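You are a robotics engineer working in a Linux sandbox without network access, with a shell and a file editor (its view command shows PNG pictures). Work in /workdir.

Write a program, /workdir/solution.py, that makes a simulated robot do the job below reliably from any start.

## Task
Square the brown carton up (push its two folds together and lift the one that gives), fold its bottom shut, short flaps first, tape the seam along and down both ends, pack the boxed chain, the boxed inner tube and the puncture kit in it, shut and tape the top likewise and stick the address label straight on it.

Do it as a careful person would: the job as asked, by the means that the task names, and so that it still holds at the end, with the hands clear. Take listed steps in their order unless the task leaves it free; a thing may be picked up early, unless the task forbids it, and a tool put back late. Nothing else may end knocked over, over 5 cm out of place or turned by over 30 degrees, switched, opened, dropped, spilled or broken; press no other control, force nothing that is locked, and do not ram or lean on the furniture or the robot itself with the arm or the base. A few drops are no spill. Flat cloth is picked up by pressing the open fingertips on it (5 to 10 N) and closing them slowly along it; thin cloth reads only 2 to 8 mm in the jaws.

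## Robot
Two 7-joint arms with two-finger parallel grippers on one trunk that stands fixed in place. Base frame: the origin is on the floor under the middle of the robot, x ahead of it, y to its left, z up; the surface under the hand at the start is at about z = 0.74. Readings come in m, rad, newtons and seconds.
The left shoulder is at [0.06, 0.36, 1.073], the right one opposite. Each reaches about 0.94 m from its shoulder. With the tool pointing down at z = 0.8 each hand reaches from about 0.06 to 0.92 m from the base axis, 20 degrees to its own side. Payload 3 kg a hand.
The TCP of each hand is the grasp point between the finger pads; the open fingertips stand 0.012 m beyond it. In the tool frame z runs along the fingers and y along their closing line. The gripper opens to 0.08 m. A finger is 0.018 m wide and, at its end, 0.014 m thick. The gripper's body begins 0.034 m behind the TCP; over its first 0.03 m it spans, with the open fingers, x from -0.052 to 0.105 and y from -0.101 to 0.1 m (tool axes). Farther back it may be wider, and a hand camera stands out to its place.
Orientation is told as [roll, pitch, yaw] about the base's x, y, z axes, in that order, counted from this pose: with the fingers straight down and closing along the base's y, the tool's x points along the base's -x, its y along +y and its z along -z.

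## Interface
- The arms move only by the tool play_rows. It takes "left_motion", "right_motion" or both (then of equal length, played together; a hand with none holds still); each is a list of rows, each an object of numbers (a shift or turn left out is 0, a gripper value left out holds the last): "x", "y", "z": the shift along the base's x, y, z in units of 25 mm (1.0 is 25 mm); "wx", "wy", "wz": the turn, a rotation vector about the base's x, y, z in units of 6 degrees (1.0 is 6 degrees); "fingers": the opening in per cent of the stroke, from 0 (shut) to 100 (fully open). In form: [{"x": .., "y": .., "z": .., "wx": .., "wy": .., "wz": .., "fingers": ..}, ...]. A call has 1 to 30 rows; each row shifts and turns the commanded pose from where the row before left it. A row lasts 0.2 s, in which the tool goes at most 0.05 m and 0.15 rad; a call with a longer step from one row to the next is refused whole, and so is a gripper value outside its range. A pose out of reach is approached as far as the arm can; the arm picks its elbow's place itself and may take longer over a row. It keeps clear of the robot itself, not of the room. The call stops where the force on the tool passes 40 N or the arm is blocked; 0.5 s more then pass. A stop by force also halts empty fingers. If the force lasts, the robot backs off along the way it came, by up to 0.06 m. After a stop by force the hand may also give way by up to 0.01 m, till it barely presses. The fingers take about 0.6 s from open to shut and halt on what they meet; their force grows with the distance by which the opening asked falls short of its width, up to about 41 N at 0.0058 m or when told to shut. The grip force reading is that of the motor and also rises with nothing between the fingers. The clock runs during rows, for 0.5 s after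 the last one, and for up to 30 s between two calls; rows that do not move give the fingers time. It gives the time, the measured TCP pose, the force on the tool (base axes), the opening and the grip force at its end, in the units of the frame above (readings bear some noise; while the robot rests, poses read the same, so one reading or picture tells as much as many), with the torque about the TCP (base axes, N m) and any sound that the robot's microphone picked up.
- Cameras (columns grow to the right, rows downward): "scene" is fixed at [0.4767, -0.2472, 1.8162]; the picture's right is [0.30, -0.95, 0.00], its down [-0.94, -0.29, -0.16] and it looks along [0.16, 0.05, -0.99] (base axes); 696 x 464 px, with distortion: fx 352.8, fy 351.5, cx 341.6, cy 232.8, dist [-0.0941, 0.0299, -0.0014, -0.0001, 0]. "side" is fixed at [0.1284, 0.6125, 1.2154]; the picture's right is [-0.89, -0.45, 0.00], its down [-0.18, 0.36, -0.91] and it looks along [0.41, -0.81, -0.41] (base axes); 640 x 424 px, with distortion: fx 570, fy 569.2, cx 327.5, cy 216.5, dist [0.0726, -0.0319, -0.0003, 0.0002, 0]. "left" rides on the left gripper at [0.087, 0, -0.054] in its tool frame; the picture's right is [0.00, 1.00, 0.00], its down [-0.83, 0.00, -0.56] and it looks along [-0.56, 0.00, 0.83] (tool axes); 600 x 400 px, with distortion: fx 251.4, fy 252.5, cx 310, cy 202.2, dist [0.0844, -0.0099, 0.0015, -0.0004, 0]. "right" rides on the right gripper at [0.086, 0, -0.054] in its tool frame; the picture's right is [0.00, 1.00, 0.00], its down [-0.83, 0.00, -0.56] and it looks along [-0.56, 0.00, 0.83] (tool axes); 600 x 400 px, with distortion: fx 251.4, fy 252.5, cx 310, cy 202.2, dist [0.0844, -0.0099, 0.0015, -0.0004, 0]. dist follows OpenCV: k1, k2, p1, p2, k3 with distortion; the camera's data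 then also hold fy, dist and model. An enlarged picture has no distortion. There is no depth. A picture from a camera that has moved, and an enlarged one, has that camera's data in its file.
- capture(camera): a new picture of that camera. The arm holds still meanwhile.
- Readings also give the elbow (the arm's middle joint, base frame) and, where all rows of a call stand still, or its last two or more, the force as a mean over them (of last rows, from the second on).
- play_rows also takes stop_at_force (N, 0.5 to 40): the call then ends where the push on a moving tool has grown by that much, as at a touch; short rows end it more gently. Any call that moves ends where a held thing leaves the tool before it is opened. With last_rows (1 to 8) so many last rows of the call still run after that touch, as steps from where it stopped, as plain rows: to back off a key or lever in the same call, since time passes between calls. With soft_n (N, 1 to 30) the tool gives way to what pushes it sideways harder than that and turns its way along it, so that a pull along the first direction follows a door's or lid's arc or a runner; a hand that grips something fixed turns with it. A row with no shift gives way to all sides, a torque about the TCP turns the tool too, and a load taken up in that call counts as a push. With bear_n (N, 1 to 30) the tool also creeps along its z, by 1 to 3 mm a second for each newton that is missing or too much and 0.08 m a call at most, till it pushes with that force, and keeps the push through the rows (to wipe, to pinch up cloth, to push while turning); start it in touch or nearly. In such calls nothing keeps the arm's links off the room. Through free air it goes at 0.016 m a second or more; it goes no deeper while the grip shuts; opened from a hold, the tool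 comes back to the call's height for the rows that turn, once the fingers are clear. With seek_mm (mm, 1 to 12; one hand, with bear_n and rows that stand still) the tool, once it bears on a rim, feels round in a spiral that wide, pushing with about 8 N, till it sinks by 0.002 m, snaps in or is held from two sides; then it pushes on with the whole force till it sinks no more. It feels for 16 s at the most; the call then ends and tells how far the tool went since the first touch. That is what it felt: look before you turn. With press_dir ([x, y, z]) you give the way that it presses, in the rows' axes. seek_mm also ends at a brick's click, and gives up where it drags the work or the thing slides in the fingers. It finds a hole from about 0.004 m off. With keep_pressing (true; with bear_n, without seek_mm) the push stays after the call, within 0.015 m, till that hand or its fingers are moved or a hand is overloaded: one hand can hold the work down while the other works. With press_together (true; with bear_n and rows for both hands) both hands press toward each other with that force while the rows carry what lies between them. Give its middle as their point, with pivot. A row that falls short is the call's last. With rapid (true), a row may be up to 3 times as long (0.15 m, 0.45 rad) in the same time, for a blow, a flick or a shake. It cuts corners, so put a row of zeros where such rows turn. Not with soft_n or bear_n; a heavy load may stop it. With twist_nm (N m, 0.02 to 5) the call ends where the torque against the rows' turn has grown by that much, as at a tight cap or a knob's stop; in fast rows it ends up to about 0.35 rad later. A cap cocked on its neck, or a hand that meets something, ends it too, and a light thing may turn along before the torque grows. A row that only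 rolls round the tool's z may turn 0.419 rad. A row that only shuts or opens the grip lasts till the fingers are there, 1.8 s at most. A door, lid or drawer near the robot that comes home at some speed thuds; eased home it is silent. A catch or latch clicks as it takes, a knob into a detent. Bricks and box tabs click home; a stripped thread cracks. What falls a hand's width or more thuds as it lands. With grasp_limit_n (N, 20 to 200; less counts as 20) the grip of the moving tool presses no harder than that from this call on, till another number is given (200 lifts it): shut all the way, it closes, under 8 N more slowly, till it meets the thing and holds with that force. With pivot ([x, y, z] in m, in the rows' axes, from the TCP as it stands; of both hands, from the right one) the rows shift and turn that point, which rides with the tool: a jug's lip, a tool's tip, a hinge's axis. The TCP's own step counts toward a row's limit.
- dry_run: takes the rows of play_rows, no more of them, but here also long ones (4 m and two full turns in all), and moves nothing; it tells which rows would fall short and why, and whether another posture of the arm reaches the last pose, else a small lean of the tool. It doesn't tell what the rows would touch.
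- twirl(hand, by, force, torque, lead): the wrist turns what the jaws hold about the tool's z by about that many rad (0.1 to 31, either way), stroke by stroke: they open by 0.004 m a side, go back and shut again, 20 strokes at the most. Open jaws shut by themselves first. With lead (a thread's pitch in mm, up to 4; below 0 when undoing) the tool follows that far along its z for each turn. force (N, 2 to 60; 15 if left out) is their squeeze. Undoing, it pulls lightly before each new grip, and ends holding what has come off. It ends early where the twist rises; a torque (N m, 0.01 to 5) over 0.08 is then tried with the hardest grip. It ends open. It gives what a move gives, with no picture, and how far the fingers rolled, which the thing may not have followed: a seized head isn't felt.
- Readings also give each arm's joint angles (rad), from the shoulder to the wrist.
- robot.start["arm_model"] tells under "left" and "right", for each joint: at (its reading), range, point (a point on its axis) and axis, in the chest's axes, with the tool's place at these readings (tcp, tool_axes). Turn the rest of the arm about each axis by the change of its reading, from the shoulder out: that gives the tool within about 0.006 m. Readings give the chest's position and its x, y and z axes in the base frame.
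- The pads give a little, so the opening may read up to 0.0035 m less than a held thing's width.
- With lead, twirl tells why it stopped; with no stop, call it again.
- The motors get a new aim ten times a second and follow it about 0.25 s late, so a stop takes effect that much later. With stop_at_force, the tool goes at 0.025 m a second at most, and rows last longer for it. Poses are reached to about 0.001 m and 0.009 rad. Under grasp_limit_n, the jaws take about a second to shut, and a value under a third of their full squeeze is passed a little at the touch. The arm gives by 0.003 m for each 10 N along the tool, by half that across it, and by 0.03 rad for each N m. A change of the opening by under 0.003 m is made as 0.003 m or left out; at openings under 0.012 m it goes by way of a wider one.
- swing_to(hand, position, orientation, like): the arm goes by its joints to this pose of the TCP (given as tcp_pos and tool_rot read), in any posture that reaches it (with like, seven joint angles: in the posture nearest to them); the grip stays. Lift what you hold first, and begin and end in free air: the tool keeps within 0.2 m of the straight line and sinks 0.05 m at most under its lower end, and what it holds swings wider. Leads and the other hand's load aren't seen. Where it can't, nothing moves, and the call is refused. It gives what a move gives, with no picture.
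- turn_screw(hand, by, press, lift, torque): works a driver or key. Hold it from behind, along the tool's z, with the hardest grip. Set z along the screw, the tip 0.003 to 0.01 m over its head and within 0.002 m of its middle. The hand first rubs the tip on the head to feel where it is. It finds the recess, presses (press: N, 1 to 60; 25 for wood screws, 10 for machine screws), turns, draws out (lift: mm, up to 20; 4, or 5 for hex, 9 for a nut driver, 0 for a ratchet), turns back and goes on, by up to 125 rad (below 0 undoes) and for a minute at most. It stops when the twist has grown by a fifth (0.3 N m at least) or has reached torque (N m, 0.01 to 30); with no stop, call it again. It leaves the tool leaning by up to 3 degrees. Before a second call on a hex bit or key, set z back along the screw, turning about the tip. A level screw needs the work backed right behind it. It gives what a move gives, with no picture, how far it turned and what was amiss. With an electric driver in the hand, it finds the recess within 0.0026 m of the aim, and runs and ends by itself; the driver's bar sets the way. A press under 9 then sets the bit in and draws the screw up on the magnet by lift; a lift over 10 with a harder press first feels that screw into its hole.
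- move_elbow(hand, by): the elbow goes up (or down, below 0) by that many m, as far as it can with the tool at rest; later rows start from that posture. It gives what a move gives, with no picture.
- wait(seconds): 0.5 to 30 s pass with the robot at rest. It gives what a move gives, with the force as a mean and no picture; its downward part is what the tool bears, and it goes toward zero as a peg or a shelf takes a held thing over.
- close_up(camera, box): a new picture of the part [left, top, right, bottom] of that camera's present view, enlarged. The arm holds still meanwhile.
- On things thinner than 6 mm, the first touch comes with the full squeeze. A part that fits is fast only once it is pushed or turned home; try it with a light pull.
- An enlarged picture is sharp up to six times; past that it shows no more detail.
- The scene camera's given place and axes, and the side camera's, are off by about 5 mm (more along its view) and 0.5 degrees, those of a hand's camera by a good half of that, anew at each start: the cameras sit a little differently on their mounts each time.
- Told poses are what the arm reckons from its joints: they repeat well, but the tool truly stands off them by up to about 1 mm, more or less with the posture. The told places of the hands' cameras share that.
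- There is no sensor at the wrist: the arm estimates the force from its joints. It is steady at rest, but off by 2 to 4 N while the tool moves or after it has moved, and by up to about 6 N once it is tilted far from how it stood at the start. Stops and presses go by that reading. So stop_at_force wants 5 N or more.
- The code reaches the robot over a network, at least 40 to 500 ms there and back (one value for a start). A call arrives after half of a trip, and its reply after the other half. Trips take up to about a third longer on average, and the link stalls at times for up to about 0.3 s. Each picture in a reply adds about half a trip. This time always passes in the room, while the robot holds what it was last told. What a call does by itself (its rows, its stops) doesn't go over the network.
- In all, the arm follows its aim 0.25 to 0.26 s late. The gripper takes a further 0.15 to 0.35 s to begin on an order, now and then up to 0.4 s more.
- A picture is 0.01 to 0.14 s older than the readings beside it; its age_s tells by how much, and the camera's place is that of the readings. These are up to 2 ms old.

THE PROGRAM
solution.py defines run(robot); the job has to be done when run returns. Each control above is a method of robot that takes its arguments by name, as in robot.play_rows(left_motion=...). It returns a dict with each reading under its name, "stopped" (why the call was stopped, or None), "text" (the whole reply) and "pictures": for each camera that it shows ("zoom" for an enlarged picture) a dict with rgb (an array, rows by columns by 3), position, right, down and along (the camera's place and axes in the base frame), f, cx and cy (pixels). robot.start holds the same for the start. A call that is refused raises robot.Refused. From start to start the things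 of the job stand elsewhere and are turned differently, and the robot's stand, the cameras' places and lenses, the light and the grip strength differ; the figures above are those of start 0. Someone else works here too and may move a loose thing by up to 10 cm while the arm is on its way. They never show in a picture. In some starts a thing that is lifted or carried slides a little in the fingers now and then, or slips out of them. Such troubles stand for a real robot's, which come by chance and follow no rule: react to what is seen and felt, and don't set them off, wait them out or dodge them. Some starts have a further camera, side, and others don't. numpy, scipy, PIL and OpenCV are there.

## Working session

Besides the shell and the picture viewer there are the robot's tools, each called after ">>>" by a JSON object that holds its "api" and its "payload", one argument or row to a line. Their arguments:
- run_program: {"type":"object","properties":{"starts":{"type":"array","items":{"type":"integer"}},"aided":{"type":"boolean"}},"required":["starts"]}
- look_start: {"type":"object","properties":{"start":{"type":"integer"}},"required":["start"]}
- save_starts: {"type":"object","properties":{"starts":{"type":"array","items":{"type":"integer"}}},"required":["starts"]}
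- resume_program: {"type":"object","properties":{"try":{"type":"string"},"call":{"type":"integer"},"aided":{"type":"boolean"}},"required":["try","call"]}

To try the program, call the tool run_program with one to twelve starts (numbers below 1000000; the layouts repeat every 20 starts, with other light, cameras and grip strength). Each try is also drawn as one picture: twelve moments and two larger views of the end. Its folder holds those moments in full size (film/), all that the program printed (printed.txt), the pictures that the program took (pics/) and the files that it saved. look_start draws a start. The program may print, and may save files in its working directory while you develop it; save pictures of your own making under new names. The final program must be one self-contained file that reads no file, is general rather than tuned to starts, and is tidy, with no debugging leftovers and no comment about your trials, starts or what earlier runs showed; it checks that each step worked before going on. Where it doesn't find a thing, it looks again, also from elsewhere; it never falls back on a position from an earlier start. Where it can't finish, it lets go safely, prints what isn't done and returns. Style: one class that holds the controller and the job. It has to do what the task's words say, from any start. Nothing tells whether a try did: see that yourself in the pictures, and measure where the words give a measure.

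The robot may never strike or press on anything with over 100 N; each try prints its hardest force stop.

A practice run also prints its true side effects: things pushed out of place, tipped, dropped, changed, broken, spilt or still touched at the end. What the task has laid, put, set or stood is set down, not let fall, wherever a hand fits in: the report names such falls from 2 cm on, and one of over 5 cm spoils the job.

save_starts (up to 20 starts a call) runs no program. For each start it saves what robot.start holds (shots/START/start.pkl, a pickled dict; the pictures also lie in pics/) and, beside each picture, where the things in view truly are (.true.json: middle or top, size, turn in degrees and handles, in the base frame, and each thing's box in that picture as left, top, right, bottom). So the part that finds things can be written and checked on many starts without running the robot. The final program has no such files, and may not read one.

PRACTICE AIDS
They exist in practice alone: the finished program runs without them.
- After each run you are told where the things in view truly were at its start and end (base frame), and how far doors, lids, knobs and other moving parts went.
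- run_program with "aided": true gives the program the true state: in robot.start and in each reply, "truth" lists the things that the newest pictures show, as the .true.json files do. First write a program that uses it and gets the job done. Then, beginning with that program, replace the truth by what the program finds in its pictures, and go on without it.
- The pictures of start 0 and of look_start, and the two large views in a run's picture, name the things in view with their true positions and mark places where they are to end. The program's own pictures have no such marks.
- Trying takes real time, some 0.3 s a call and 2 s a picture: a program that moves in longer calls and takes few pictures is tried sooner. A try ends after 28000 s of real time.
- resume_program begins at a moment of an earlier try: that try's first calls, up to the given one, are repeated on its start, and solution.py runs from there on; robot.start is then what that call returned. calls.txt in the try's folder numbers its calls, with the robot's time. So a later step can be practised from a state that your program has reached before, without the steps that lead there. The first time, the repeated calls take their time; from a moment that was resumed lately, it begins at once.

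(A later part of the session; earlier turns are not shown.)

```bash
cd /workdir; for n in 009 016 020 022 023 025 026; do echo "#### $n"; sed -n '/^def run/,$p' runs/${n}_start14/solution.py; done
```

```text
#### 009
def run(robot):
    b=Bot(robot)
    b.go(right=(A(.35,-.5,1.0),down(45)),left=(A(.35,.4,1.0),down(-45)),quiet=True)
    b.cap('scene'); b.state()
    t=b.truth['brown carton']; c=np.array(t['centre']); c[2]=.74; yaw=t['yaw']; u=rot(Z,yaw)@X; v=np.cross(Z,u)
    P=c+u*.075
    b.go(right=(P+Z*.05,down(yaw+90),100),quiet=True)
    b.go(right=(P+Z*.015,),v=.005,stop_at_force=6); b.state()
    b.go(right=(b.pose('right')[0]-Z*.003,),v=.005); b.state()
    b.go(right=(b.pose('right')[0]-u*.036-v*.06,),v=.005,bear_n=8); b.state()
    b.go(right=(b.pose('right')[0]+Z*.08,),quiet=True); b.state()
    t=b.truth['brown carton']; c=np.array(t['centre']); c[2]=.74; yaw=t['yaw']; u=rot(Z,yaw)@X; v=np.cross(Z,u)
    L=c-u*.11; Rf=c+u*.26; H=c+u*.11
    RL=rot(v,-5)@down(yaw); RR=rot(v,5)@down(yaw+180)
    tipL=lambda P,R=RL:(P-R@A(-.009,0,.012),R)   # inner lower corner of the finger
    tipR=lambda P,R=RR:(P-R@A(-.009,0,.012),R)
    b.go(left=tipL(L-u*.008+Z*.1)+(60,),right=tipR(Rf+u*.008+Z*.1)+(60,),quiet=True)
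    b.go(left=tipL(L-u*.008+Z*.003),right=tipR(Rf+u*.008+Z*.003),v=.015)
    b.go(left=tipL(L-u*.002+Z*.003),v=.005)
    b.go(right=tipR(Rf-u*.015+Z*.003),v=.003,stop_at_force=12); b.state()
    b.zoom_at('side',c+u*.07,0.5)
    for a in (3,6,10,20,35,50):
        b.go(right=tipR(H+(u*math.cos(rad(a))+Z*math.sin(rad(a)))*.15-u*0.002+Z*0.0),v=.01); b.state(a)
    b.zoom_at('side',c+u*.07,0.5)
    b.go(right=(b.pose('right')[0]+u*.06,),v=.01); b.state('rel')
    b.note(robot.wait(seconds=3)); b.state('3s')
#### 016
def run(robot):
    b=Bot(robot); b.state()
    yaw=-85; u=rot(Z,yaw)@X; v=np.cross(Z,u)
    def tipL(P,t=8): R=rot(v,-t)@down(yaw); return (P-R@A(-.009,0,.012),R)
    def tipR(P,t=8): R=rot(v,t)@down(yaw+180); return (P-R@A(-.009,0,.012),R)
    b.go(right=(b.pose('right')[0]+u*.02,),v=.005,quiet=True)
    b.go(left=(b.pose('left')[0]+u*.01,),v=.005,quiet=True)
    t=b.truth['brown carton']; c=np.array(t['centre']); c[2]=.74
    L=c-u*.11; Rf=c+u*.26; zl,zr=.0045,.0095
    b.go(left=tipL(L-u*.006+Z*zl),right=tipR(Rf+u*.008+Z*zr),v=.005,quiet=True,base='meas')
    b.go(left=tipL(L+u*.001+Z*zl),v=.005)
    b.go(right=tipR(Rf-u*.015+Z*zr),v=.002,stop_at_force=8,quiet=True); b.state()
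    edge=lambda h:b.pose(h)[0]+b.pose(h)[1]@A(-.009,0,.012)
    A0=edge('left'); C0=edge('right'); print('span',(C0-A0)@u)
    gap=(C0-A0)@u-.37
    e=lambda a:u*math.cos(rad(a))+Z*math.sin(rad(a))
    def cfg(th,al,tl,pre,sh):
        Ap=A0+u*sh+Z*(.22*math.sin(rad(al))); Cp=Ap+.22*e(-al)+.15*e(th-al); d=unit(Cp-Ap)
        return tipL(Ap,tl),tipR(Cp+d*(gap-pre),max(8,al-40))
    def play(L,tag):
        W=[cfg(*x) for x in L]; r=b.go(left=[w[0] for w in W],right=[w[1] for w in W],v=.01,w=.06,quiet=True)
        b.state(f"{tag} {r['left_force']} {r['right_force']}")
    play([(2,0,8,.008,0),(4,0,8,.012,0),(6,0,8,.014,0)],6)
    play([(8,0,8,.014,0),(10,0,8,.012,0)],10)
    play([(15,0,8,.005,0.002),(25,0,8,.003,.005)],25)
    def path(a,b_,als=[0,5,22,42,55]):
        o=[]
        for th in np.linspace(a,b_,int(abs(a-b_)/5)+1)[1:]:
            al=np.interp(th,[25,50,90,125,150],als); o.append((th,al,max(8,th-al-90+45),np.interp(th,[25,50],[.003,0]),np.interp(th,[25,90,125,150],[.005,.06,.10,.13])))
        return o
    play(path(25,125),125)
    play(path(125,150),150); b.zoom_at('side',c+u*.07+Z*.1,0.6)
    play(path(150,110,[0,0,8,40,55]),110)
    play(path(110,90,[0,0,8,40,55]),90)
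    b.go(left=(b.cmd['left'][0]-u*.03+Z*.02,),right=(b.cmd['right'][0]+u*.03,),v=.005,quiet=True); b.state('rel')
    b.zoom_at('side',c+u*.07+Z*.1,0.6)
    b.note(robot.wait(seconds=10)); b.state('10s')
#### 020
def run(robot):
    b=Bot(robot); b.state()
    t=b.truth['brown carton']; yaw=t['yaw']; u=rot(Z,yaw)@X; v=np.cross(Z,u)
    c=np.array(t['centre']); c[2]=.74+.079; c=c+u*.012   # tube centre
    F0=np.column_stack([u,v,Z])
    def hands(c,F,half,ph=35,off=A(0,0,.035),f=70):
        o={}
        for h,s in(('left',-1),('right',1)):
            R=rot(X,ph)@rot(Y,s*45)@down(0 if s<0 else 180)
            P=off+X*s*half
            o[h]=(c+F@(P-R@A(-.009,0,.012)),F@R,f)
        return o
    H=hands(c+u*.006,F0,.114+.03)
    b.go(left=(b.pose('left')[0]+Z*.05-u*.02,),right=(b.pose('right')[0]+Z*.05+u*.02,),quiet=True)
    b.go(**H)
    b.go(**hands(c+u*.003,F0,.114-.004),v=.005); b.state('sq')
    W=[]
    for a in np.linspace(0,90,10):
        cc=c.copy(); cc[2]=.74+.079*math.cos(rad(a))+.1205*math.sin(rad(a))+.012
        W.append(hands(cc,rot(u,-a)@F0,.110))
    b.go(left=[w['left'] for w in W[:6]],right=[w['right'] for w in W[:6]],v=.015,w=.08); b.state('mid'); b.zoom_at('side',c+Z*.05,.6)
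    b.go(left=[w['left'] for w in W[6:]],right=[w['right'] for w in W[6:]],v=.015,w=.08); b.state('end')
    cc[2]=.74+.121; F1=rot(u,-90)@F0
    b.go(**hands(cc,F1,.110),v=.004); b.state('down'); b.zoom_at('side',c+Z*.05,.6)
    b.go(**hands(cc,F1,.15),v=.008); b.cap('scene'); b.state('rel')
    for k,t in b.truth.items():
        if 'carton' in k: print(k,t.get('centre'),t.get('pivot'),t.get('now'))
#### 022
def run(robot):
    b=Bot(robot); b.state()
    yaw=-85; u=rot(Z,yaw)@X; v=np.cross(Z,u); c=A(.5165,-.1475,0)
    def push(s,th,r,off=0,t=0):
        inw=-s*u; hinge=c+s*u*.112+Z*.903
        e=Z*math.cos(rad(th))+inw*math.sin(rad(th)); n=-inw*math.cos(rad(th))+Z*math.sin(rad(th))
        R=rot(u,-t)@down(yaw+90)
        tip=hinge+e*r+n*(.002+off)   # outer-lower edge of inner finger (inner-lower when past 90)
        return (tip-inw*(.054 if th<=90 else .054-min(.014,(th-90)/15*.014))-R@A(0,0,.012),R,100)
    b.go(left=(b.pose('left')[0]+Z*.15-u*.03,),right=(b.pose('right')[0]+Z*.15+u*.03,),quiet=True)
    b.swing('left',*push(-1,0,.1,.06)[:2],like=[0,.5,0,2,0,.7,0])
    b.swing('right',*push(1,0,.1,.06)[:2],like=[0,.5,0,2,0,.7,0])
    def arc(ths,r,off=0,t=0):
        rr=b.go(left=[push(-1,a,r,off,t) for a in ths],right=[push(1,a,r,off,t) for a in ths],v=.012,quiet=True); b.state(f"{ths[-1]} {rr['left_force']} {rr['right_force']}")
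    arc([0],.05,.03); arc([0],.05,.002); arc([15],.05);arc([30],.05); arc([15,0],.05,.005)
    arc([15,30,45,60],.04); arc([45,30,15],.04,.005)
    arc([30,45,60,75,90],.03);b.zoom_at('side',c+Z*.92,.5);  arc([75,60,45,30],.03,.005)
    arc([45,60,75,90],.03); b.note(robot.wait(seconds=10)); arc([75,60,45,30],.03,.005)
    arc([45,60,75,90,105,120],.032); arc([135],.035);b.zoom_at('side',c+Z*.92,.5); arc([120,105,90,75,60,45],.03,.005)
    b.zoom_at('side',c+Z*.92,.5)
    b.note(robot.wait(seconds=10)); b.state()
#### 023
def run(robot):
    b=Bot(robot); b.state()
    yaw=-87; u=rot(Z,yaw)@X; v=np.cross(Z,u); c=A(.5185,-.1495,0)
    def push(s,th,r,off=0,t=0):
        inw=-s*u; hinge=c+s*u*.112+Z*.903
        e=Z*math.cos(rad(th))+inw*math.sin(rad(th)); n=-inw*math.cos(rad(th))+Z*math.sin(rad(th))
        R=rot(u,-t)@down(yaw+90)
        tip=hinge+e*r+n*(.002+off)   # outer-lower edge of inner finger (inner-lower when past 90)
        return (tip-inw*(.054 if th<=90 else .054-min(.014,(th-90)/15*.014))-R@A(0,0,.012),R,100)
    def arc(ths,r,off=0,t=0):
        rr=b.go(left=[push(-1,a,r,off,t) for a in ths],right=[push(1,a,r,off,t) for a in ths],v=.012,quiet=True); b.state(f"{ths[-1]} {rr['left_force']} {rr['right_force']}")
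    arc([140],.037); arc([147],.04); arc([153],.04)
    b.note(robot.wait(seconds=8)); b.state()
    arc([135,120,105,90,75,60],.03,.005)
    b.note(robot.wait(seconds=5)); b.state()
    b.go(left=(b.pose('left')[0]+Z*.11,),right=(b.pose('right')[0]+Z*.11,),quiet=True)
    b.cap('scene'); b.state();b.zoom_at('side',c+Z*.92,.4);b.zoom_at('scene',c+Z*.92,.4)
#### 025
def run(robot):
    b=Bot(robot); b.state()
    yaw=-87; u=rot(Z,yaw)@X; v=np.cross(Z,u); c=A(.5185,-.1495,0)

    b.go(left=(A(.5,.25,1.05),down(-80)),right=(c+v*.077+Z*1.03,down(yaw+180),50),quiet=True)
    b.go(right=(c+v*.077+Z*.968,),v=.015,quiet=True); r=b.grip('right',0); b.state(r['right_finger_gap'])
    c1=A(.60,-.10,0); W=[]
    for k in np.linspace(0,1,7):
        Q=rot(Z,-83*k); W.append((c+(c1-c)*k+Q@v*.077+Z*(.976 if 0<k<1 else .969),Q@down(yaw+180)))
    b.go(right=[(c+v*.077+Z*.976,)]+W[1:-1]+[(W[-1][0]+Z*.007,W[-1][1])],w=.1); b.state('carry')
    b.go(right=W[-1],quiet=True); b.grip('right',50); b.go(right=(W[-1][0]+Z*.06,),quiet=True); b.cap('scene'); b.state('yawed')
    c=(np.array(b.truth['brown carton back wall']['centre'])+b.truth['brown carton']['centre'])/2; c[2]=0; print(c)
    yaw=b.truth['brown carton']['yaw']+180; d=rot(Z,yaw)@X; n_=np.cross(Z,d)
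    def push(s,th,r,off=0,t=32):
        inw=-s*n_; hinge=c+s*n_*.077+Z*.907
        e=Z*math.cos(rad(th))+inw*math.sin(rad(th)); n=-inw*math.cos(rad(th))+Z*math.sin(rad(th))
        R=rot(d,-s*t)@down(yaw-s*90)
        sup=.009*(abs(n@R[:,0])+abs(n@R[:,2]))
        return (hinge+e*r+n*(.002+sup+off)-R@A(0,0,.003),R,100)
    def arc(ths,r,off=0):
        rr=b.go(left=[push(1,a,r,off) for a in ths],right=[push(-1,a,r,off) for a in ths],v=.012,quiet=True); b.state(f"{ths[-1]} {rr['left_force']} {rr['right_force']}")
    b.go(left=push(1,0,.14,.04),right=push(-1,0,.14,.04))
    arc([0],.055,.03); arc([0],.055); arc([10,20],.055); arc([30,45],.052); arc([60,75],.05); arc([85],.05); arc([92],.05); b.note(robot.wait(seconds=10)); b.zoom_at("side",c+Z*.9,.4); arc([75,60,45,30],.05,.005)
    b.zoom_at('side',c+Z*.9,.4)
#### 026
def run(robot):
    b=Bot(robot); b.state()
    c=A(.606,-.1025,0); yaw=10; d=rot(Z,yaw)@X; n=np.cross(Z,d); top=.909
    b.go(left=(b.pose('left')[0]+Z*.06+n*.03,),right=(b.pose('right')[0]+Z*.06-n*.03,),quiet=True)
    Rl=rot(n,-30)@down(yaw); hold=lambda z:(c-d*.06+Z*z-Rl@A(.009,0,.012),Rl,80)
    b.go(right=(A(.5,-.5,1.0),down(-90)),quiet=True) if 0 else b.swing('right',A(.5,-.48,1.0),down(-90),like=[0,0,0,2.3,0,.8,1.4])
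    b.go(left=hold(top+.08)); b.go(left=hold(top+.045),quiet=True); b.go(left=hold(top-.005),v=.008); b.state('held')
    b.cap('right'); g=b.truth['red tape gun']
    gy=g['yaw']; u=rot(Z,gy)@X; v=np.cross(Z,u); o=A(*g['centre'][:2],.74); G=np.column_stack([u,v,Z])
    P=o+G@A(-.04,-.0178,.027); R=down(gy)
    b.go(right=(P+Z*.1,R,60),quiet=True); b.go(right=(P,R,60),v=.015); b.grip('right',0,5)
    b.go(right=(P+Z*.25,R),v=.02,quiet=True)
    Rg=G.T@R; pg=G.T@(P-o)-A(.1418,-.0481,.029)
    def hand(s,z,psi):
        Gw=rot(n,psi)@np.column_stack([-Z,d,-n]); return c+d*s+Z*z+Gw@pg,Gw@Rg
    p,R2=hand(.16,top+.03,15)
    b.go(right=[(A(.65,-.35,1.12),Slerp([0,1],Rot.from_matrix([R,R2]))(.5).as_matrix()),(p,R2)])
    b.go(right=hand(.14,top-.05,15)); b.zoom_at('scene',c+d*.12+Z*.9,.3)
    def st(tag):
        r=b.note(robot.wait(seconds=.5)); b.state(f"{tag} {r['right_force']} {r['right_torque']} L{r['left_force']} {[t for t in r['truth'] if 'tape' in t['name'] and 'gun' not in t['name']]}")
    st('air')
    b.go(right=hand(.122,top-.05,15),v=.004); st('press')
    b.go(right=hand(.122,top-.003,15),v=.006); st('up')
    b.go(right=[hand(.112+.010*math.cos(a),top-.002+.012*math.sin(a),15) for a in np.radians([30,60,90])],v=.004); st('corner')
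    b.go(right=hand(.04,top+.010,15),v=.008); st('top'); b.zoom_at('scene',c+d*.1+Z*.9,.3); b.zoom_at('side',c+d*.1+Z*.9,.3)
```

```bash
cd /workdir; for n in 031 033 034 035 036 039 042 043; do echo "#### $n"; sed -n '/^def run/,$p' runs/${n}_start14/solution.py; done
```

```text
#### 031
def run(robot):
    b=Bot(robot); b.state()
    P=A(.5319,-.4729,.767); R=down(-94)
    b.go(right=[(P+Z*.3+X*.03,Slerp([0,1],Rot.from_matrix([b.pose('right')[1],R]))(.7).as_matrix()),(P+Z*.15,R),(P+Z*.015,R)])
    b.go(right=(P-Z*.006,R),v=.004,stop_at_force=6); b.state('down')
    b.grip('right',60); b.go(right=(P+Z*.2,R),quiet=True); b.state('free')
    b.go(left=(A(.5,.3,1.05),down(-45)),quiet=True)
    b.cap('scene'); b.state()
    c=(np.array(b.truth['brown carton back wall']['centre'])+b.truth['brown carton']['centre'])/2; c[2]=0; print(c)
    yaw=b.truth['brown carton']['yaw']+180; F0=rot(Z,yaw); d,n=F0[:,0],F0[:,1]
    def hands(g,ph,half,be=41,f=70):
        o={}
        for h,s in(('left',1),('right',-1)):
            R=rot(Y,-ph)@rot(X,-s*be)@down(-s*90)
            o[h]=(g+F0@(Y*s*half-R@A(-.009,0,.012)),F0@R,f)
        return o
    def turn(c,hl,hh,off,ph0,shift):
        # c bounding centre on table, hl half length along d, hh half height, off grip offset (d,z) from the bounding centre
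        def at(a,lift,half,sh):
            Q=rot(n,a); cc=c+d*sh+Z*(.74+hh*math.cos(rad(a))+hl*math.sin(rad(a))+lift)
            return hands(cc+Q@(d*off[0]+Z*off[1]),ph0-a,half)
        H=at(0,.1,.079+.04,0); b.go(**H)
        b.go(**at(0,0,.079+.02,0),quiet=True); b.go(**at(0,0,.079-.004,0),v=.005); b.state('sq')
        W=[at(a,.012,.075,shift*a/90) for a in np.linspace(0,90,10)]
        b.go(left=[w['left'] for w in W[:6]],right=[w['right'] for w in W[:6]],v=.015,w=.08); b.state('mid')
        b.go(left=[w['left'] for w in W[6:]],right=[w['right'] for w in W[6:]],v=.015,w=.08); b.state('end')
        b.go(**at(90,0,.075,shift),v=.004); b.state('down'); b.zoom_at('side',c+Z*.86,.6)
        b.go(**at(90,0,.079+.025,shift),v=.008); b.state('rel')
        return c+d*shift
    c=turn(c,.114,.0845,(0,.0375),60,-.0)
    c=turn(c,.0845,.114,(.0095,0),70,0)
    b.go(left=(b.pose('left')[0]+Z*.15+n*.05,),right=(b.pose('right')[0]+Z*.15-n*.05,),quiet=True)
    b.cap('scene'); b.state();b.zoom_at('side',c+Z*.84,.4);b.zoom_at('scene',c+Z*.84,.4)
    for k,t in b.truth.items():
        if 'carton' in k: print(k,t.get('centre'),t.get('pivot'),t.get('now'))
#### 033
def run(robot):
    b=Bot(robot); b.state()
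    def hands(F0,g,ph,half,be=41,f=70):
        o={}
        for h,s in(('left',1),('right',-1)):
            R=rot(Y,-ph)@rot(X,-s*be)@down(-s*90)
            o[h]=(g+F0@(Y*s*half-R@A(-.009,0,.012)),F0@R,f)
        return o
    c=A(.604,-.0965,0); F0=rot(Z,9)
    for h in ('left','right'): b.swing(h,*hands(F0,c+Z*1.03,-20,.17)[h][:2],like=[0,.6,.3,1.9,.8,.9,-1.6])
    b.go(**hands(F0,c+Z*.87,-10,.10),quiet=True);b.go(**hands(F0,c+Z*.87,-10,.075),v=.005,quiet=True);b.go(**hands(F0,c+Z*.88,-10,.075),v=.01,quiet=True)
    c=A(.56,-.06,0); F0=rot(Z,-10); d,n=F0[:,0],F0[:,1]
    b.go(**hands(F0,c+Z*.88,-10,.075),v=.015,w=.06,quiet=True);b.go(**hands(F0,c+Z*.87,-10,.075),v=.005,quiet=True);b.go(**hands(F0,c+Z*.87,-10,.105),v=.01,quiet=True); b.state('carried')
    def turn(c,hl,hh,off,ph0,shift):
        def at(a,lift,half,sh):
            Q=rot(n,-a); cc=c+d*sh+Z*(.74+hh*math.cos(rad(a))+hl*math.sin(rad(a))+lift)
            return hands(F0,cc+Q@(d*off[0]+Z*off[1]),ph0+a,half)
        b.go(**at(0,0.02,.079+.025,0),quiet=True)
        b.go(**at(0,0,.079+.02,0)); b.go(**at(0,0,.079-.004,0),v=.005,quiet=True); b.state('sq')
        W=[at(a,.012,.075,shift*a/90) for a in np.linspace(0,90,10)]
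        b.go(left=[w['left'] for w in W],right=[w['right'] for w in W],v=.015,w=.08,quiet=True); b.state('end')
        b.go(**at(90,0,.075,shift),v=.004); b.state('down'); b.zoom_at('side',c+Z*.86,.6)
        b.go(**at(90,0,.079+.025,shift),v=.008,quiet=True); b.state('rel')
        return c+d*shift
    c=turn(c,.114,.0845,(0,.0375),-62,-.0)
    c=turn(c,.0845,.114,(-.0095,0),-65,0.03)
    b.go(left=(b.pose('left')[0]+Z*.15+n*.05,),right=(b.pose('right')[0]+Z*.15-n*.05,),quiet=True)
    b.cap('scene'); b.state();b.zoom_at('side',c+Z*.84,.4);b.zoom_at('scene',c+Z*.84,.4)
    for k,t in b.truth.items():
        if 'carton' in k: print(k[6:],t.get('centre'),t.get('pivot'))
#### 034
def run(robot):
    b=Bot(robot); b.state()
    c=A(.5925,-.065,0); yaw=-10; F0=rot(Z,yaw); d,n=F0[:,0],F0[:,1]
    def push(s,th,r,off,t):
        out=s*n; hinge=c+out*.077+Z*.833
        e=Z*math.cos(rad(th))+out*math.sin(rad(th)); m=-out*math.cos(rad(th))+Z*math.sin(rad(th))
        R=rot(d,-s*t)@down(yaw-s*90)
        sup=.009*(abs(m@R[:,0])+abs(m@R[:,2]))
        return (hinge+e*r+m*(.002+sup+off)-R@A(0,0,.003),R,100)
    def arc(ths,r,off=0):
        T=lambda a:np.interp(a,[0,40,90,135],[22,15,8,8])
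        rr=b.go(left=[push(1,a,r,off,T(a)) for a in ths],right=[push(-1,a,r,off,T(a)) for a in ths],v=.012,quiet=True); b.state(f"{ths[-1]} {rr['left_force']} {rr['right_force']}")
    for h,s in(('left',1),('right',-1)): b.swing(h,*push(s,0,.16,-.06,22)[:2],like=[0,.6,.3,1.9,.5,.9,-1.6])
    arc([0],.11,.006); arc([0],.06,.006); arc([10,20],.06); arc([35,50,65],.055); arc([80,95],.05); arc([110,125,135],.05)
    b.zoom_at('side',c+Z*.84,.5)
    arc([120,105,90,75,60,45],.05,.005)
    arc([60,75,90,105,120,135],.05); b.note(robot.wait(seconds=10)); arc([120,105,90,75,60,45],.05,.005)
    b.go(left=(b.pose('left')[0]+Z*.12+n*.1,),right=(b.pose('right')[0]+Z*.12-n*.2,),quiet=True)
    b.cap('scene'); b.state();b.zoom_at('side',c+Z*.84,.5)
#### 035
def run(robot):
    b=Bot(robot); b.state()
    c=A(.592,-.0655,0); yaw=-10; F0=rot(Z,yaw); d,n=F0[:,0],F0[:,1]
    def items(tag):
        b.state(tag); print('   ',[(k[-5:],np.round([(A(*t['centre'])-c)@d,(A(*t['centre'])-c)@n,t['centre'][2]],3).tolist(),t['yaw'],t['tilt']) for k,t in b.truth.items() if k in('puncture kit','boxed chain','boxed inner tube')])
    def pick(name):
        t=b.truth[name]; P=A(*t['centre']); P[2]=t['foot_top_z'][1]-.002; R=down(t['yaw'])@rot(Y,15); f=(t['size'][1]+.012)/.0008
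        b.go(left=(P+Z*.16,R,f),quiet=True); b.go(left=(P+Z*.03,R),quiet=True); b.go(left=(P,R),v=.01,quiet=True); r=b.grip('left',0,6,grasp_limit_n=25)
        r=b.go(left=(P+Z*.2,R)); items('lifted')
    def place(name,s,ro):
        t=b.truth[name]; w,h=t['size'][1:]; Rf=down(yaw-90)@rot(Y,15); R=rot(n,-ro)@Rf
        z=(.748 if ro else .745)+(h-.002)*math.cos(rad(ro))+w/2*abs(math.sin(rad(ro)))
        P=c+d*s+Z*z
        b.go(left=[(A(*P[:2],.97),R)],quiet=True); b.go(left=(A(*P[:2],.87),R),v=.02,quiet=True); b.go(left=(P,R),v=.01); items('in'); b.zoom_at('side',c+Z*.84,.45)
        b.grip('left',(w+.008)/.0008); items('let go')
        b.go(left=(P+Z*.03,R),v=.01,quiet=True); b.go(left=(A(*P[:2],.97),R),quiet=True); items('out')
    Rr=down(yaw+90); Pn=c-d*.112+Z*.890
    b.go(right=[(Pn+Z*.07,Rr,50)],left=(A(.55,.25,1.0),down(-45)),quiet=True); b.go(right=(Pn,),v=.015,quiet=True); b.grip('right',0)
    b.go(right=(Pn-n*.09-d*.02+Z*.001,),v=.015); items('slid')
    pick('puncture kit')
    b.go(right=(Pn,),v=.015,quiet=True); b.grip('right',50); b.go(right=[(Pn+Z*.07,),(A(.45,-.4,1.05),)],quiet=True); items('back')
    place('puncture kit',.033,28)
    pick('boxed chain'); place('boxed chain',-.033,-28)
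    b.go(left=(A(.55,.25,1.0),down(-45)),quiet=True); b.zoom_at('scene',c+Z*.8,.4); items('end')
#### 036
def run(robot):
    b=Bot(robot); b.state()
    c=A(.592,-.0715,0); yaw=-14; F0=rot(Z,yaw); d,n=F0[:,0],F0[:,1]
    def items(tag):
        b.state(tag); print('   ',[(k[-5:],np.round([(A(*t['centre'])-c)@d,(A(*t['centre'])-c)@n,t['centre'][2]],3).tolist(),t['yaw'],t['tilt']) for k,t in b.truth.items() if k in('puncture kit','boxed chain','boxed inner tube')])
    Rf=down(yaw-90)@rot(Y,15)
    b.go(left=(c+Z*.97,Rf,0),quiet=True); b.go(left=(c+d*.003+Z*.85,),quiet=True); b.go(left=(c+d*.003+Z*.773,),v=.01); b.grip('left',48,6); items('spread'); b.grip('left',20); b.go(left=(c+Z*.97,),quiet=True)
    t=b.truth['boxed inner tube']; P=A(*t['centre']); P[2]=t['foot_top_z'][1]-.002; R=down(t['yaw'])@rot(Y,15); f=(t['size'][1]+.016)/.0008
    b.go(left=(P+Z*.16,R,f),quiet=True); b.go(left=(P+Z*.03,R),quiet=True); b.go(left=(P,R),v=.01,quiet=True); r=b.grip('left',0,6,grasp_limit_n=25)
    r=b.go(left=(P+Z*.2,R)); b.go(left=(c+Z*.97,Rf),quiet=True); b.go(left=(c+Z*.85,),quiet=True); b.go(left=(c+d*.002+Z*.788,),v=.01); b.grip('left',68); b.go(left=(c+Z*1.0,),quiet=True); items('tube')
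    def push(s,th,r,off=0):
        inw=-s*d; hinge=c+s*d*.112+Z*.829
        e=Z*math.cos(rad(th))+inw*math.sin(rad(th)); m=-inw*math.cos(rad(th))+Z*math.sin(rad(th))
        R=down(yaw+s*90); tip=hinge+e*r+m*(.002+off)
        return (tip-inw*(.054 if th<=90 else .054-min(.014,(th-90)/15*.014))-R@A(0,0,.012),R,100)
    def arc(ths,r,off=0):
        rr=b.go(left=[push(-1,a,r,off) for a in ths],right=[push(1,a,r,off) for a in ths],v=.012,quiet=True); b.state(f"{ths[-1]} {rr['left_force']} {rr['right_force']}")
    b.go(left=push(-1,0,.14,.02)); b.go(right=push(1,0,.14,.02))
    arc([0],.05,.015); arc([0,15,30],.05); arc([45,60],.04); arc([75,90,105,120],.032); arc([135],.036); b.zoom_at('side',c+Z*.84,.5)
    for T in (10,20,30,30):
        b.note(robot.wait(seconds=T)); b.state(T); arc([120,105,90,75,60],.03,.005); arc([75,90,105,120],.032); arc([135],.036)
    arc([120,105,90,75,60],.03,.005); b.note(robot.wait(seconds=20)); items('after')
#### 039
def run(robot):
    b=Bot(robot); b.state()
    c=A(.5925,-.0715,0); yaw=-13.5; F0=rot(Z,yaw); d,n=F0[:,0],F0[:,1]; top=.835
    b.go(left=(b.pose('left')[0]+Z*.1,),right=(b.pose('right')[0]+Z*.1,),quiet=True)
    def push(s,th,r=.055,off=0):
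        t=np.interp(th,[-40,0],[40,32]); inw=-s*n; hinge=c+s*n*.077+Z*.833
        e=Z*math.cos(rad(th))+inw*math.sin(rad(th)); m=-inw*math.cos(rad(th))+Z*math.sin(rad(th))
        R=rot(d,-s*t)@down(yaw-s*90)
        if th<=-t: return (hinge+e*.075+m*.002+R@A(.009+off,0,.003),R,100)
        sup=.009*(abs(m@R[:,0])+abs(m@R[:,2]))
        return (hinge+e*r+m*(.002+sup+off)-R@A(0,0,.003),R,100)
    S={'left':1,'right':-1}
    def arc(hs,ths,r=.055,off=0):
        rr=b.go(**{h:[push(S[h],a,r,off) for a in ths] for h in hs},v=.012,quiet=True); b.state(f"{ths[-1]} {rr['left_force']} {rr['right_force']}")
        if rr['stopped']: raise SystemExit
    def under(s):
        p,R,f=push(s,-85,0,.008); return [(p-R[:,2]*.05+Z*.06,R,f),(p-R[:,2]*.05,R,f),(p,R,f)]
    Rh=rot(d,18)@down(yaw+90); hold=lambda z:(c-n*.05+Z*z-Rh@A(.009,0,.012),Rh,100)
    b.go(left=under(1)[0],right=hold(.92),quiet=True); b.go(left=under(1)[1:],right=[hold(.86),hold(.829)],v=.015); b.state('hold')
    arc(['left'],[-80,-65,-50,-40,-25,-10,0]); arc(['left'],[15,30,45,60]); b.zoom_at('side',c+Z*.85,.45)
    b.go(right=[hold(.90)]+under(-1),quiet=True); b.state('right under')
    arc(['right'],[-80,-65,-50,-40,-25,-10,0]); arc(['right'],[15,30,45,60])
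    arc(S,[75,85,93],.05); b.note(robot.wait(seconds=8)); arc(S,[75,60,45,30],.05,.005)
    b.go(left=(b.pose('left')[0]+Z*.1+n*.03,),right=(b.pose('right')[0]+Z*.1-n*.03,),quiet=True); b.zoom_at('side',c+Z*.85,.45)
    c=(np.array(b.truth['brown carton back wall']['centre'])+b.truth['brown carton']['centre'])/2; c[2]=0; yaw=b.truth['brown carton']['yaw']; print(c,yaw)
    hand,d,n=gunhand(c,yaw)
    P=A(.546,-.515,.74)+rot(Z,-94)@A(-.04,-.0178,.027); R=down(-94)
    b.swing('right',P+Z*.2,R,like=[0,0,0,2.3,0,.8,1.4])
    Rl=rot(n,-30)@down(yaw); hold=lambda z:(c-d*.06+Z*z-Rl@A(.009,0,.012),Rl,80)
    b.swing('left',*hold(top+.13)[:2],like=[.6,.3,0,2,-.4,.7,.6])
    b.go(left=hold(top+.05),right=(P+Z*.1,R,60),quiet=True); b.go(left=hold(top-.005),v=.008); b.state('held')
    b.go(right=(P,R,60),v=.015,quiet=True); b.grip('right',0,5); b.go(right=(P+Z*.25,R),v=.02,quiet=True)
    p,R2=hand(.15,top+.04,0)
    b.go(right=[(A(.65,-.35,1.08),Slerp([0,1],Rot.from_matrix([R,R2]))(.5).as_matrix()),(p,R2)])
    b.go(right=hand(.14,top-.05,0)); gst(b,'air')
    b.go(right=hand(.120,top-.05,0),v=.004,quiet=True); gst(b,'press')
    b.go(right=hand(.120,top-.003,0),v=.006,quiet=True); gst(b,'up')
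    b.go(right=[hand(.112+.008*math.cos(a),top-.002+.009*math.sin(a),0) for a in np.radians([30,60,90])],v=.004,quiet=True); gst(b,'corner')
    b.go(right=hand(.0,top+.007,0),v=.008); gst(b,'mid')
    p,R=b.pose('left')
    Rl=rot(d,-40)@down(yaw-90); side=lambda lat,z:(c+n*lat+Z*z-Rl@A(.009,0,.012),Rl,100)
    b.go(left=(p+Z*.03-d*.02,),v=.01,quiet=True)
    b.go(left=[(p+Z*.06-d*.03+n*.17,),side(.17,top+.05),side(.06,top+.02)])
    b.go(left=side(.06,top-.003),v=.006); gst(b,'side')
    b.go(right=[hand(-.05,top+.008,-25),hand(-.108,top+.008,-58)],v=.012,w=.08); gst(b,'near')
    b.go(right=[hand(-.113,top+.011,-58),hand(-.124,top+.006,-58),hand(-.128,top-.004,-58),hand(-.125,top-.012,-58),hand(-.121,top-.014,-58)],v=.004,quiet=True); gst(b,'corner')
    b.go(right=hand(-.121,top-.055,-58),v=.006); gst(b,'down'); b.zoom_at('side',c+Z*.85,.5)
    b.go(right=[hand(-.123-(psi+45)*.0003,top-.055,psi) for psi in(-45,-35,-25)],w=.06); gst(b,'tilt')
    b.go(right=hand(-.17,top-.055,-25),v=.006,quiet=True); gst(b,'away')
    b.go(right=[hand(-.17,top+.05,-25),hand(-.12,top+.08,-10,-.2)],quiet=True)
    b.go(left=[(b.pose('left')[0]+Z*.03,),(b.pose('left')[0]+Z*.15+n*.15,)],quiet=True);  gst(b,'off')
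    b.go(right=[(P+Z*.3+X*.03,Slerp([0,1],Rot.from_matrix([b.pose('right')[1],down(-94)]))(.7).as_matrix()),(P+Z*.15,down(-94)),(P+Z*.015,)],quiet=True)
    b.go(right=(P-Z*.006,),v=.004,stop_at_force=6); b.grip('right',60); b.go(right=(P+Z*.2,),quiet=True)
    b.zoom_at('side',c+Z*.82,.35); b.cap('scene'); b.state()
#### 042
def run(robot):
    b=Bot(robot); b.state()
    L=A(.744,-.305,.815); a=rot(Z,-8)@X; w=np.cross(Z,a); E=L-a*.057
    R=rot(Z,-8)@rot(Y,-45)@down(90); z=R[:,2]
    def lab(tag,pic=True):
        if pic: b.zoom_at('side',b.pose('right')[0]+a*.05-Z*.02,.25); b.zoom('right',[130,60,490,300])
        else: b.cap('right')
        t=b.truth['address label']; print(tag,t['centre'],t['yaw'],t['tilt'],t['foot_top_z'],b.last['right_force'],b.last['right_finger_gap'])
    P=E+a*.022-z*.019
    b.go(right=(P-z*.02,R,55),left=(A(.6,.3,1.0),),quiet=True); b.go(right=(P,R,55),v=.008)
    r=b.grip('right',0,6); lab('shut',0)
    b.go(right=[(P+Z*.02,),(P+Z*.06+a*.01,),(P+Z*.14+a*.01,)],v=.008); lab('peeled')
    c=A(.592,-.079,.835); d=rot(Z,-13)@X; n=np.cross(Z,d); F=c-n*.036+d*.05
    Rp=lambda ph:rot(Z,-13)@rot(Y,-ph)@down(90)
    b.go(right=(F-d*.088+Z*.12,Rp(35))); lab('over')
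    b.go(right=(F-d*.086+Z*.07,Rp(35)),v=.008); lab('touch')
    b.go(right=(F-d*.094+Z*.05,Rp(45)),v=.005); lab('low1')
    b.go(right=(F-d*.102+Z*.022,Rp(55)),v=.005); lab('low2')
    b.grip('right',12); lab('open')
#### 043
def run(robot):
    b=Bot(robot); b.state()
    c=A(.592,-.079,.835); d=rot(Z,-13)@X; n=np.cross(Z,d); M=c-n*.036
    def lab(tag,pic=True):
        b.zoom_at('side',M,.25)
        t=b.truth['address label']; print(tag,t,b.last['right_force'],b.last['right_finger_gap'])
    p,R=b.pose('right')
    b.go(right=(p-d*.015+Z*.001,),v=.004); lab('back1')
    b.go(right=(p-d*.04+Z*.003,),v=.006); lab('back2')
    b.go(right=(p-d*.05+Z*.08,)); lab('up')
    R=down(-13+180)
    b.swing('right',M+d*.04+Z*.08,down(-13),like=[0,.3,0,2.2,0,.7,0])
    b.go(right=(M+d*.04+Z*.02,None,35)); 
    b.go(right=(M+d*.04+Z*.010,),v=.004); lab('press')
    b.go(right=(M-d*.048+Z*.010,),v=.008,bear_n=7); lab('wiped')
    b.go(right=(b.pose('right')[0]+Z*.12,)); lab('end'); b.zoom_at('right',M,.2)
    b.note(robot.wait(seconds=10)); lab('10s')
```

View /workdir/start0/pics/000_scene.png

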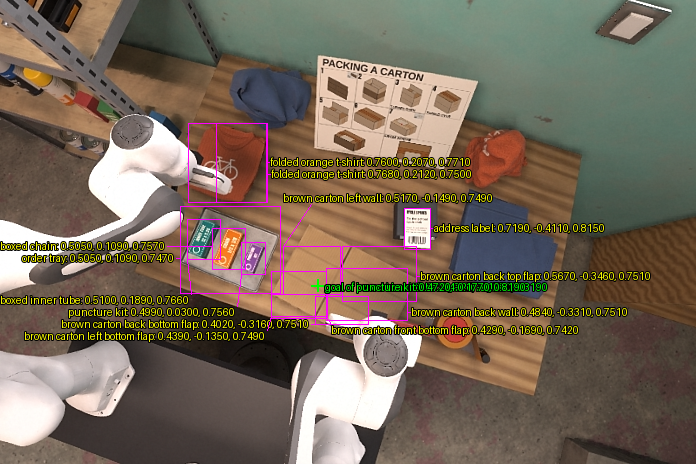

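```bash
cd /workdir; cat lay.py; python3 lay.py 2>/dev/null | head -30; cat vis.py | head -40; ls runs | tail -15; ls runs/039_start14 runs/039_start14/film; cat runs/039_start14/log.txt | cut -c1-260
```

```text
import json,glob,pickle,numpy as np,cv2
def things(k):
    T={}
    for f in glob.glob(f'/workdir/shots/{k}/pics/*.true.json'):
        for t in json.load(open(f))['things']: T[t['name']]=t
    return T
def rect(t):
    c=np.array(t['centre'][:2]);a=np.radians(t['yaw']);u=np.array([np.cos(a),np.sin(a)]);v=np.array([-u[1],u[0]]);s=t['size']
    return np.array([c+u*s[0]/2*i+v*s[1]/2*j for i,j in((1,1),(1,-1),(-1,-1),(-1,1))])
if __name__=='__main__':
    S=300;ims=[]
    px=lambda P:np.round(np.stack([(0.5-P[:,1])*S,(1.05-P[:,0])*S],1)).astype(np.int32)
    for k in range(20):
        im=np.full((int(.8*S),int(1.3*S),3),255,np.uint8);T=things(k)
        for x in(.4,.6,.8): cv2.line(im,(0,int((1.05-x)*S)),(999,int((1.05-x)*S)),(225,225,225))
        for y in(-.4,-.2,0,.2): cv2.line(im,(int((.5-y)*S),0),(int((.5-y)*S),999),(225,225,225) if y else (150,150,150))
        for n,t in T.items():
            if 'size' in t and 'centre' in t and n!='brown carton':
                cv2.polylines(im,[px(rect(t))],True,(0,0,255) if 'gun' in n else (0,0,0) if 'label' in n else (200,0,0) if 'tray' in n else (0,150,0))
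        t=dict(T['brown carton']);a=np.radians(t['yaw']);t['centre']=np.array(t['centre'][:2])+.075*np.array([np.cos(a),np.sin(a)]);t['size']=[.37,.24]
        cv2.polylines(im,[px(rect(t))],True,(0,120,200));cv2.putText(im,str(k),(5,20),0,.6,(0,0,0));cv2.rectangle(im,(0,0),(im.shape[1]-1,im.shape[0]-1),(0,0,0));ims.append(im)
    cv2.imwrite('v/a.png',np.vstack([np.hstack(ims[i:i+4]) for i in range(0,20,4)]))
import json,numpy as np,cv2
from PIL import Image
def load(path):
    path=path.replace('.png','')
    c=json.load(open(path+'.json')); c={k:(np.array(v,float) if isinstance(v,list) else v) for k,v in c.items()}
    c['rgb']=np.array(Image.open(path+'.png').convert('RGB')); return c
def Kd(c): return np.array([[c['f'],0,c['cx']],[0,c.get('fy',c['f']),c['cy']],[0,0,1.]]),np.array(c.get('dist',np.zeros(5)),float)
def ray(c,u,v):
    K,D=Kd(c); x,y=cv2.undistortPoints(np.array([[[u,v]]],float),K,D)[0,0]
    d=c['right']*x+c['down']*y+c['along']; return d/np.linalg.norm(d)
def onz(c,u,v,z):
    d=ray(c,u,v); return c['position']+d*(z-c['position'][2])/d[2]
def tri(obs):
    M=np.zeros((3,3));b=np.zeros(3)
    for c,u,v in obs:
        d=ray(c,u,v); P=np.eye(3)-np.outer(d,d); M+=P;b+=P@c['position']
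    return np.linalg.solve(M,b)
def proj(c,P):
    P=np.asarray(P,float); d=P.reshape(-1,3)-c['position']; z=d@c['along']; x=d@c['right']/z;y=d@c['down']/z
    K,D=Kd(c); r=x*x+y*y; k=1+D[0]*r+D[1]*r*r+D[4]*r**3
    xx=x*k+2*D[2]*x*y+D[3]*(r+2*x*x); yy=y*k+D[2]*(r+2*y*y)+2*D[3]*x*y
    return np.stack([xx*K[0,0]+K[0,2],yy*K[1,1]+K[1,2]],-1).reshape(P.shape[:-1]+(2,))
def ortho(c,x0,x1,y0,y1,z,res):
    xs=np.arange(x1,x0,-res); ys=np.arange(y1,y0,-res)
    P=np.stack(np.broadcast_arrays(xs[:,None],ys[None,:],z),-1); uv=proj(c,P).astype(np.float32)
    return cv2.remap(c['rgb'],uv[...,0],uv[...,1],cv2.INTER_LINEAR)
039_start14
040_start14
041_start14
042_start14
043_start14
044_start0
044_start1
044_start2
044_start3
044_start4
044_start5
044_start6
044_start7
044_start8
044_start9
runs/039_start14:
calls.txt
film
film.png
log.txt
pics
printed.txt
solution.py

runs/039_start14/film:
00_665s.png
01_665s.png
02_703s.png
03_703s.png
04_741s.png
05_741s.png
06_782s.png
07_782s.png
08_820s.png
09_820s.png
10_820s.png
11_820s.png
 C@[0.607, 0.004, 0.787] y-14.0 t90 bB90 bT-80 bW92 fB90 fT-78 lB90 lT79 lW88 rB90 rT81 rW88
t693 l p[0.6305 0.0871 0.824 ] err[-0.   0.1 -0.3] 0.2d F[0.0, 0.6, -0.2] gap0.0799 q[-0.42  0.85  0.8   1.92  0.22  0.6  -1.81]
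t693 r p[ 0.5824 -0.1152  0.8428] err[ 0.4  0.2 -0.4] 0.3d F[-2.2, 0.3, 1.7] gap0.0799 q[-0.25  0.51  0.63  2.25 -0.07  0.31 -0.98]
hold C@[0.607, 0.004, 0.787] y-14.0 t90 bB90 bT-80 bW92 fB90 fT-78 lB90 lT92 lW88 rB90 rT93 rW88
0 [-1.3, 2.8, -0.9] [0.1, 0.9, 2.0] C@[0.606, -0.001, 0.79] y-14.0 t91 bB90 bT-80 bW92 fB90 fT-9 lB90 lT93 lW88 rB90 rT93 rW88
60 [-1.1, 4.6, 2.7] [-0.8, 0.3, 2.1] C@[0.605, -0.004, 0.787] y-13.0 t90 bB90 bT-80 bW92 fB90 fT54 lB90 lT92 lW88 rB90 rT93 rW88
right under C@[0.605, -0.005, 0.787] y-13.0 t90 bB90 bT-80 bW92 fB90 fT54 lB90 lT89 lW88 rB90 rT86 rW88
0 [-0.4, 2.6, 2.5] [-4.1, -5.6, -2.0] C@[0.605, -0.004, 0.787] y-13.0 t90 bB90 bT6 bW92 fB90 fT55 lB90 lT89 lW88 rB90 rT86 rW88
60 [-0.9, 2.9, 2.7] [-2.8, -6.0, 3.5] C@[0.605, -0.003, 0.787] y-13.0 t90 bB90 bT63 bW92 fB90 fT55 lB90 lT88 lW88 rB90 rT89 rW88
93 [-1.6, 4.1, 7.4] [-2.6, -3.4, 7.7] C@[0.606, -0.003, 0.787] y-13.0 t90 bB90 bT90 bW92 fB90 fT90 lB90 lT90 lW88 rB90 rT90 rW88
30 [-1.0, -0.1, -0.6] [-1.7, 0.4, 0.1] C@[0.606, -0.003, 0.787] y-13.0 t90 bB90 bT36 bW92 fB90 fT37 lB90 lT88 lW88 rB90 rT88 rW88
[ 0.5905 -0.0785  0.    ] -13.0
t728 swing r p[0.5312, -0.4743, 0.9675] q[-0.2  -0.04 -0.04  2.41 -0.    0.77  1.4 ] None
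t732 swing l p[0.5335, -0.0652, 0.9799] q[ 0.97  0.24 -0.25  2.16 -0.59  0.34  1.03] None
t736 l p[ 0.5345 -0.0666  0.8497] err[ 0.7 -1.2  4.8] 0.4d F[-2.6, 0.4, 10.2] gap0.0634 q[ 1.12  0.56 -0.44  2.12 -0.72  0.07  1.28]
held C@[0.606, -0.004, 0.787] y-13.0 t90 bB90 bT90 bW92 fB90 fT90 lB90 lT90 lW88 rB90 rT90 red tape gun@[0.546, -0.515, 0.769] y-94.0 t0
t748 r p[ 0.7668 -0.1163  1.0558] err[ 0.2  0.8 -1. ] 0.5d F[-1.9, -1.5, -3.6] gap0.022 q[-0.03  0.6   0.15  1.64  1.7   1.26  0.87]
t750 r p[ 0.7579 -0.1145  0.9664] err[ 1.   0.4 -0.4] 0.1d F[-2.3, -2.1, -2.3] gap0.022 q[-0.04  0.74  0.17  1.65  1.73  1.28  0.72]
air F [-2.6, -1.9, -3.4] T [-0.28, 0.55, -0.46] L [-0.1, -1.1, 10.6] gap 0.022 C [0.606, -0.004, 0.787] -13.0 [89.8, 90.0, 90.0, 90.0] [] []
press F [2.7, -3.6, -3.7] T [-0.33, -0.26, -0.29] L [-0.6, -0.9, 10.8] gap 0.022 C [0.606, -0.004, 0.787] -13.0 [89.8, 90.0, 90.0, 90.0] [] []
up F [2.4, -3.5, -1.8] T [-0.26, -0.28, -0.35] L [-2.9, -0.2, 10.9] gap 0.022 C [0.605, -0.004, 0.787] -13.0 [89.8, 90.0, 90.0, 90.0] [] []
corner F [3.7, -3.6, -0.4] T [-0.12, -0.28, -0.33] L [-2.8, -0.4, 10.7] gap 0.022 C [0.605, -0.004, 0.787] -13.0 [90.0, 90.0, 90.0, 90.0] [] []
t765 r p[ 0.6214 -0.0815  1.0277] err[0.9 1.9 3.9] 0.4d F[-0.6, -2.9, 7.8] gap0.022 q[-0.05  0.31  0.25  2.17  1.86  1.26  0.61]
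mid F [-0.6, -3.1, 8.1] T [-0.16, 0.78, -0.34] L [-2.3, -0.6, 10.1] gap 0.022 C [0.605, -0.004, 0.787] -13.0 [90.3, 90.3, 90.0, 90.0] [] []
t774 l p[ 0.6036 -0.0193  0.8694] err[-0.6 -0.1 -0.6] 0.3d F[-0.9, 0.0, 0.2] gap0.0799 q[-0.6   1.32  1.25  1.86 -0.8   0.69 -0.98]
t775 l p[ 0.6037 -0.0201  0.8495] err[-0.5 -0.9  2.5] 0.2d F[-5.0, 0.4, 7.0] gap0.0799 q[-0.58  1.36  1.23  1.85 -0.84  0.67 -0.98]
side F [-1.5, -2.3, 7.4] T [-0.23, 0.88, -0.39] L [-5.0, 0.5, 7.3] gap 0.022 C [0.605, -0.004, 0.787] -13.0 [90.3, 90.3, 90.0, 90.0] [] []
t782 r p[ 0.3518 -0.0193  0.9647] err[ 0.7  1.9 -0.3] 0.5d F[-2.7, -3.0, 3.5] gap0.0223 q[ 0.13 -0.04  0.43  2.86  2.34  1.36 -0.79]
near F [-2.7, -2.9, 4.2] T [-0.43, 0.1, -0.4] L [-4.9, 0.3, 7.3] gap 0.0223 C [0.605, -0.004, 0.787] -13.0 [90.3, 90.3, 90.0, 90.0] [] []
corner F [-6.7, -1.8, -2.6] T [-0.17, 1.05, -0.36] L [-3.2, -0.3, 7.1] gap 0.022 C [0.606, -0.004, 0.787] -13.0 [90.3, 90.3, 90.0, 90.0] [] []
t791 r p[ 0.3379 -0.016   0.8999] err[-0.6  2.3 -2.1] 0.9d F[-5.7, -1.8, -1.8] gap0.022 q[ 0.13  0.25  0.4   2.81  2.31  1.43 -0.99]
down F [-5.6, -1.9, -1.8] T [-0.07, 1.13, -0.41] L [-3.0, -0.5, 7.1] gap 0.022 C [0.606, -0.004, 0.787] -13.0 [90.2, 90.3, 90.0, 90.0] [] []
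t795 r p[ 0.4147 -0.0325  0.9581] err[-2.5  3.9  0.5] 1.3d F[-11.0, -1.3, 3.9] gap0.022 q[ 0.04  0.11  0.37  2.71  2.17  1.35 -0.17]
tilt F [-12.0, -1.3, 5.3] T [-0.03, 1.3, -0.34] L [2.4, -0.8, 6.6] gap 0.022 C [0.608, -0.004, 0.787] -13.0 [90.2, 90.3, 90.0, 90.0] [] []
away F [-2.4, -3.0, -3.9] T [-0.02, 0.52, -0.39] L [1.3, -0.3, 7.4] gap 0.022 C [0.608, -0.004, 0.787] -13.0 [90.2, 90.3, 90.0, 90.0] [] []
off F [-2.5, -4.4, -3.7] T [-0.09, 0.51, -0.55] L [-2.1, 0.2, -0.3] gap 0.022 C [0.607, -0.004, 0.787] -13.0 [90.2, 90.3, 90.0, 90.0] [] []
STOP stopped in row 6 (right hand): the force on the tool changed by as much as 
t814 r p[ 0.5326 -0.472   0.7674] err[1.6 1.9 6.4] 0.2d F[-1.2, 1.2, -3.7] gap0.022 q[-0.29  0.46  0.04  2.41 -0.09  0.28  1.48]
 C@[0.607, -0.004, 0.787] y-13.0 t90 bT90 fB90 fT90 lB90 lT90 lW88 rT90 rW88 red tape gun@[0.547, -0.513, 0.769] y-94.0 t0
```

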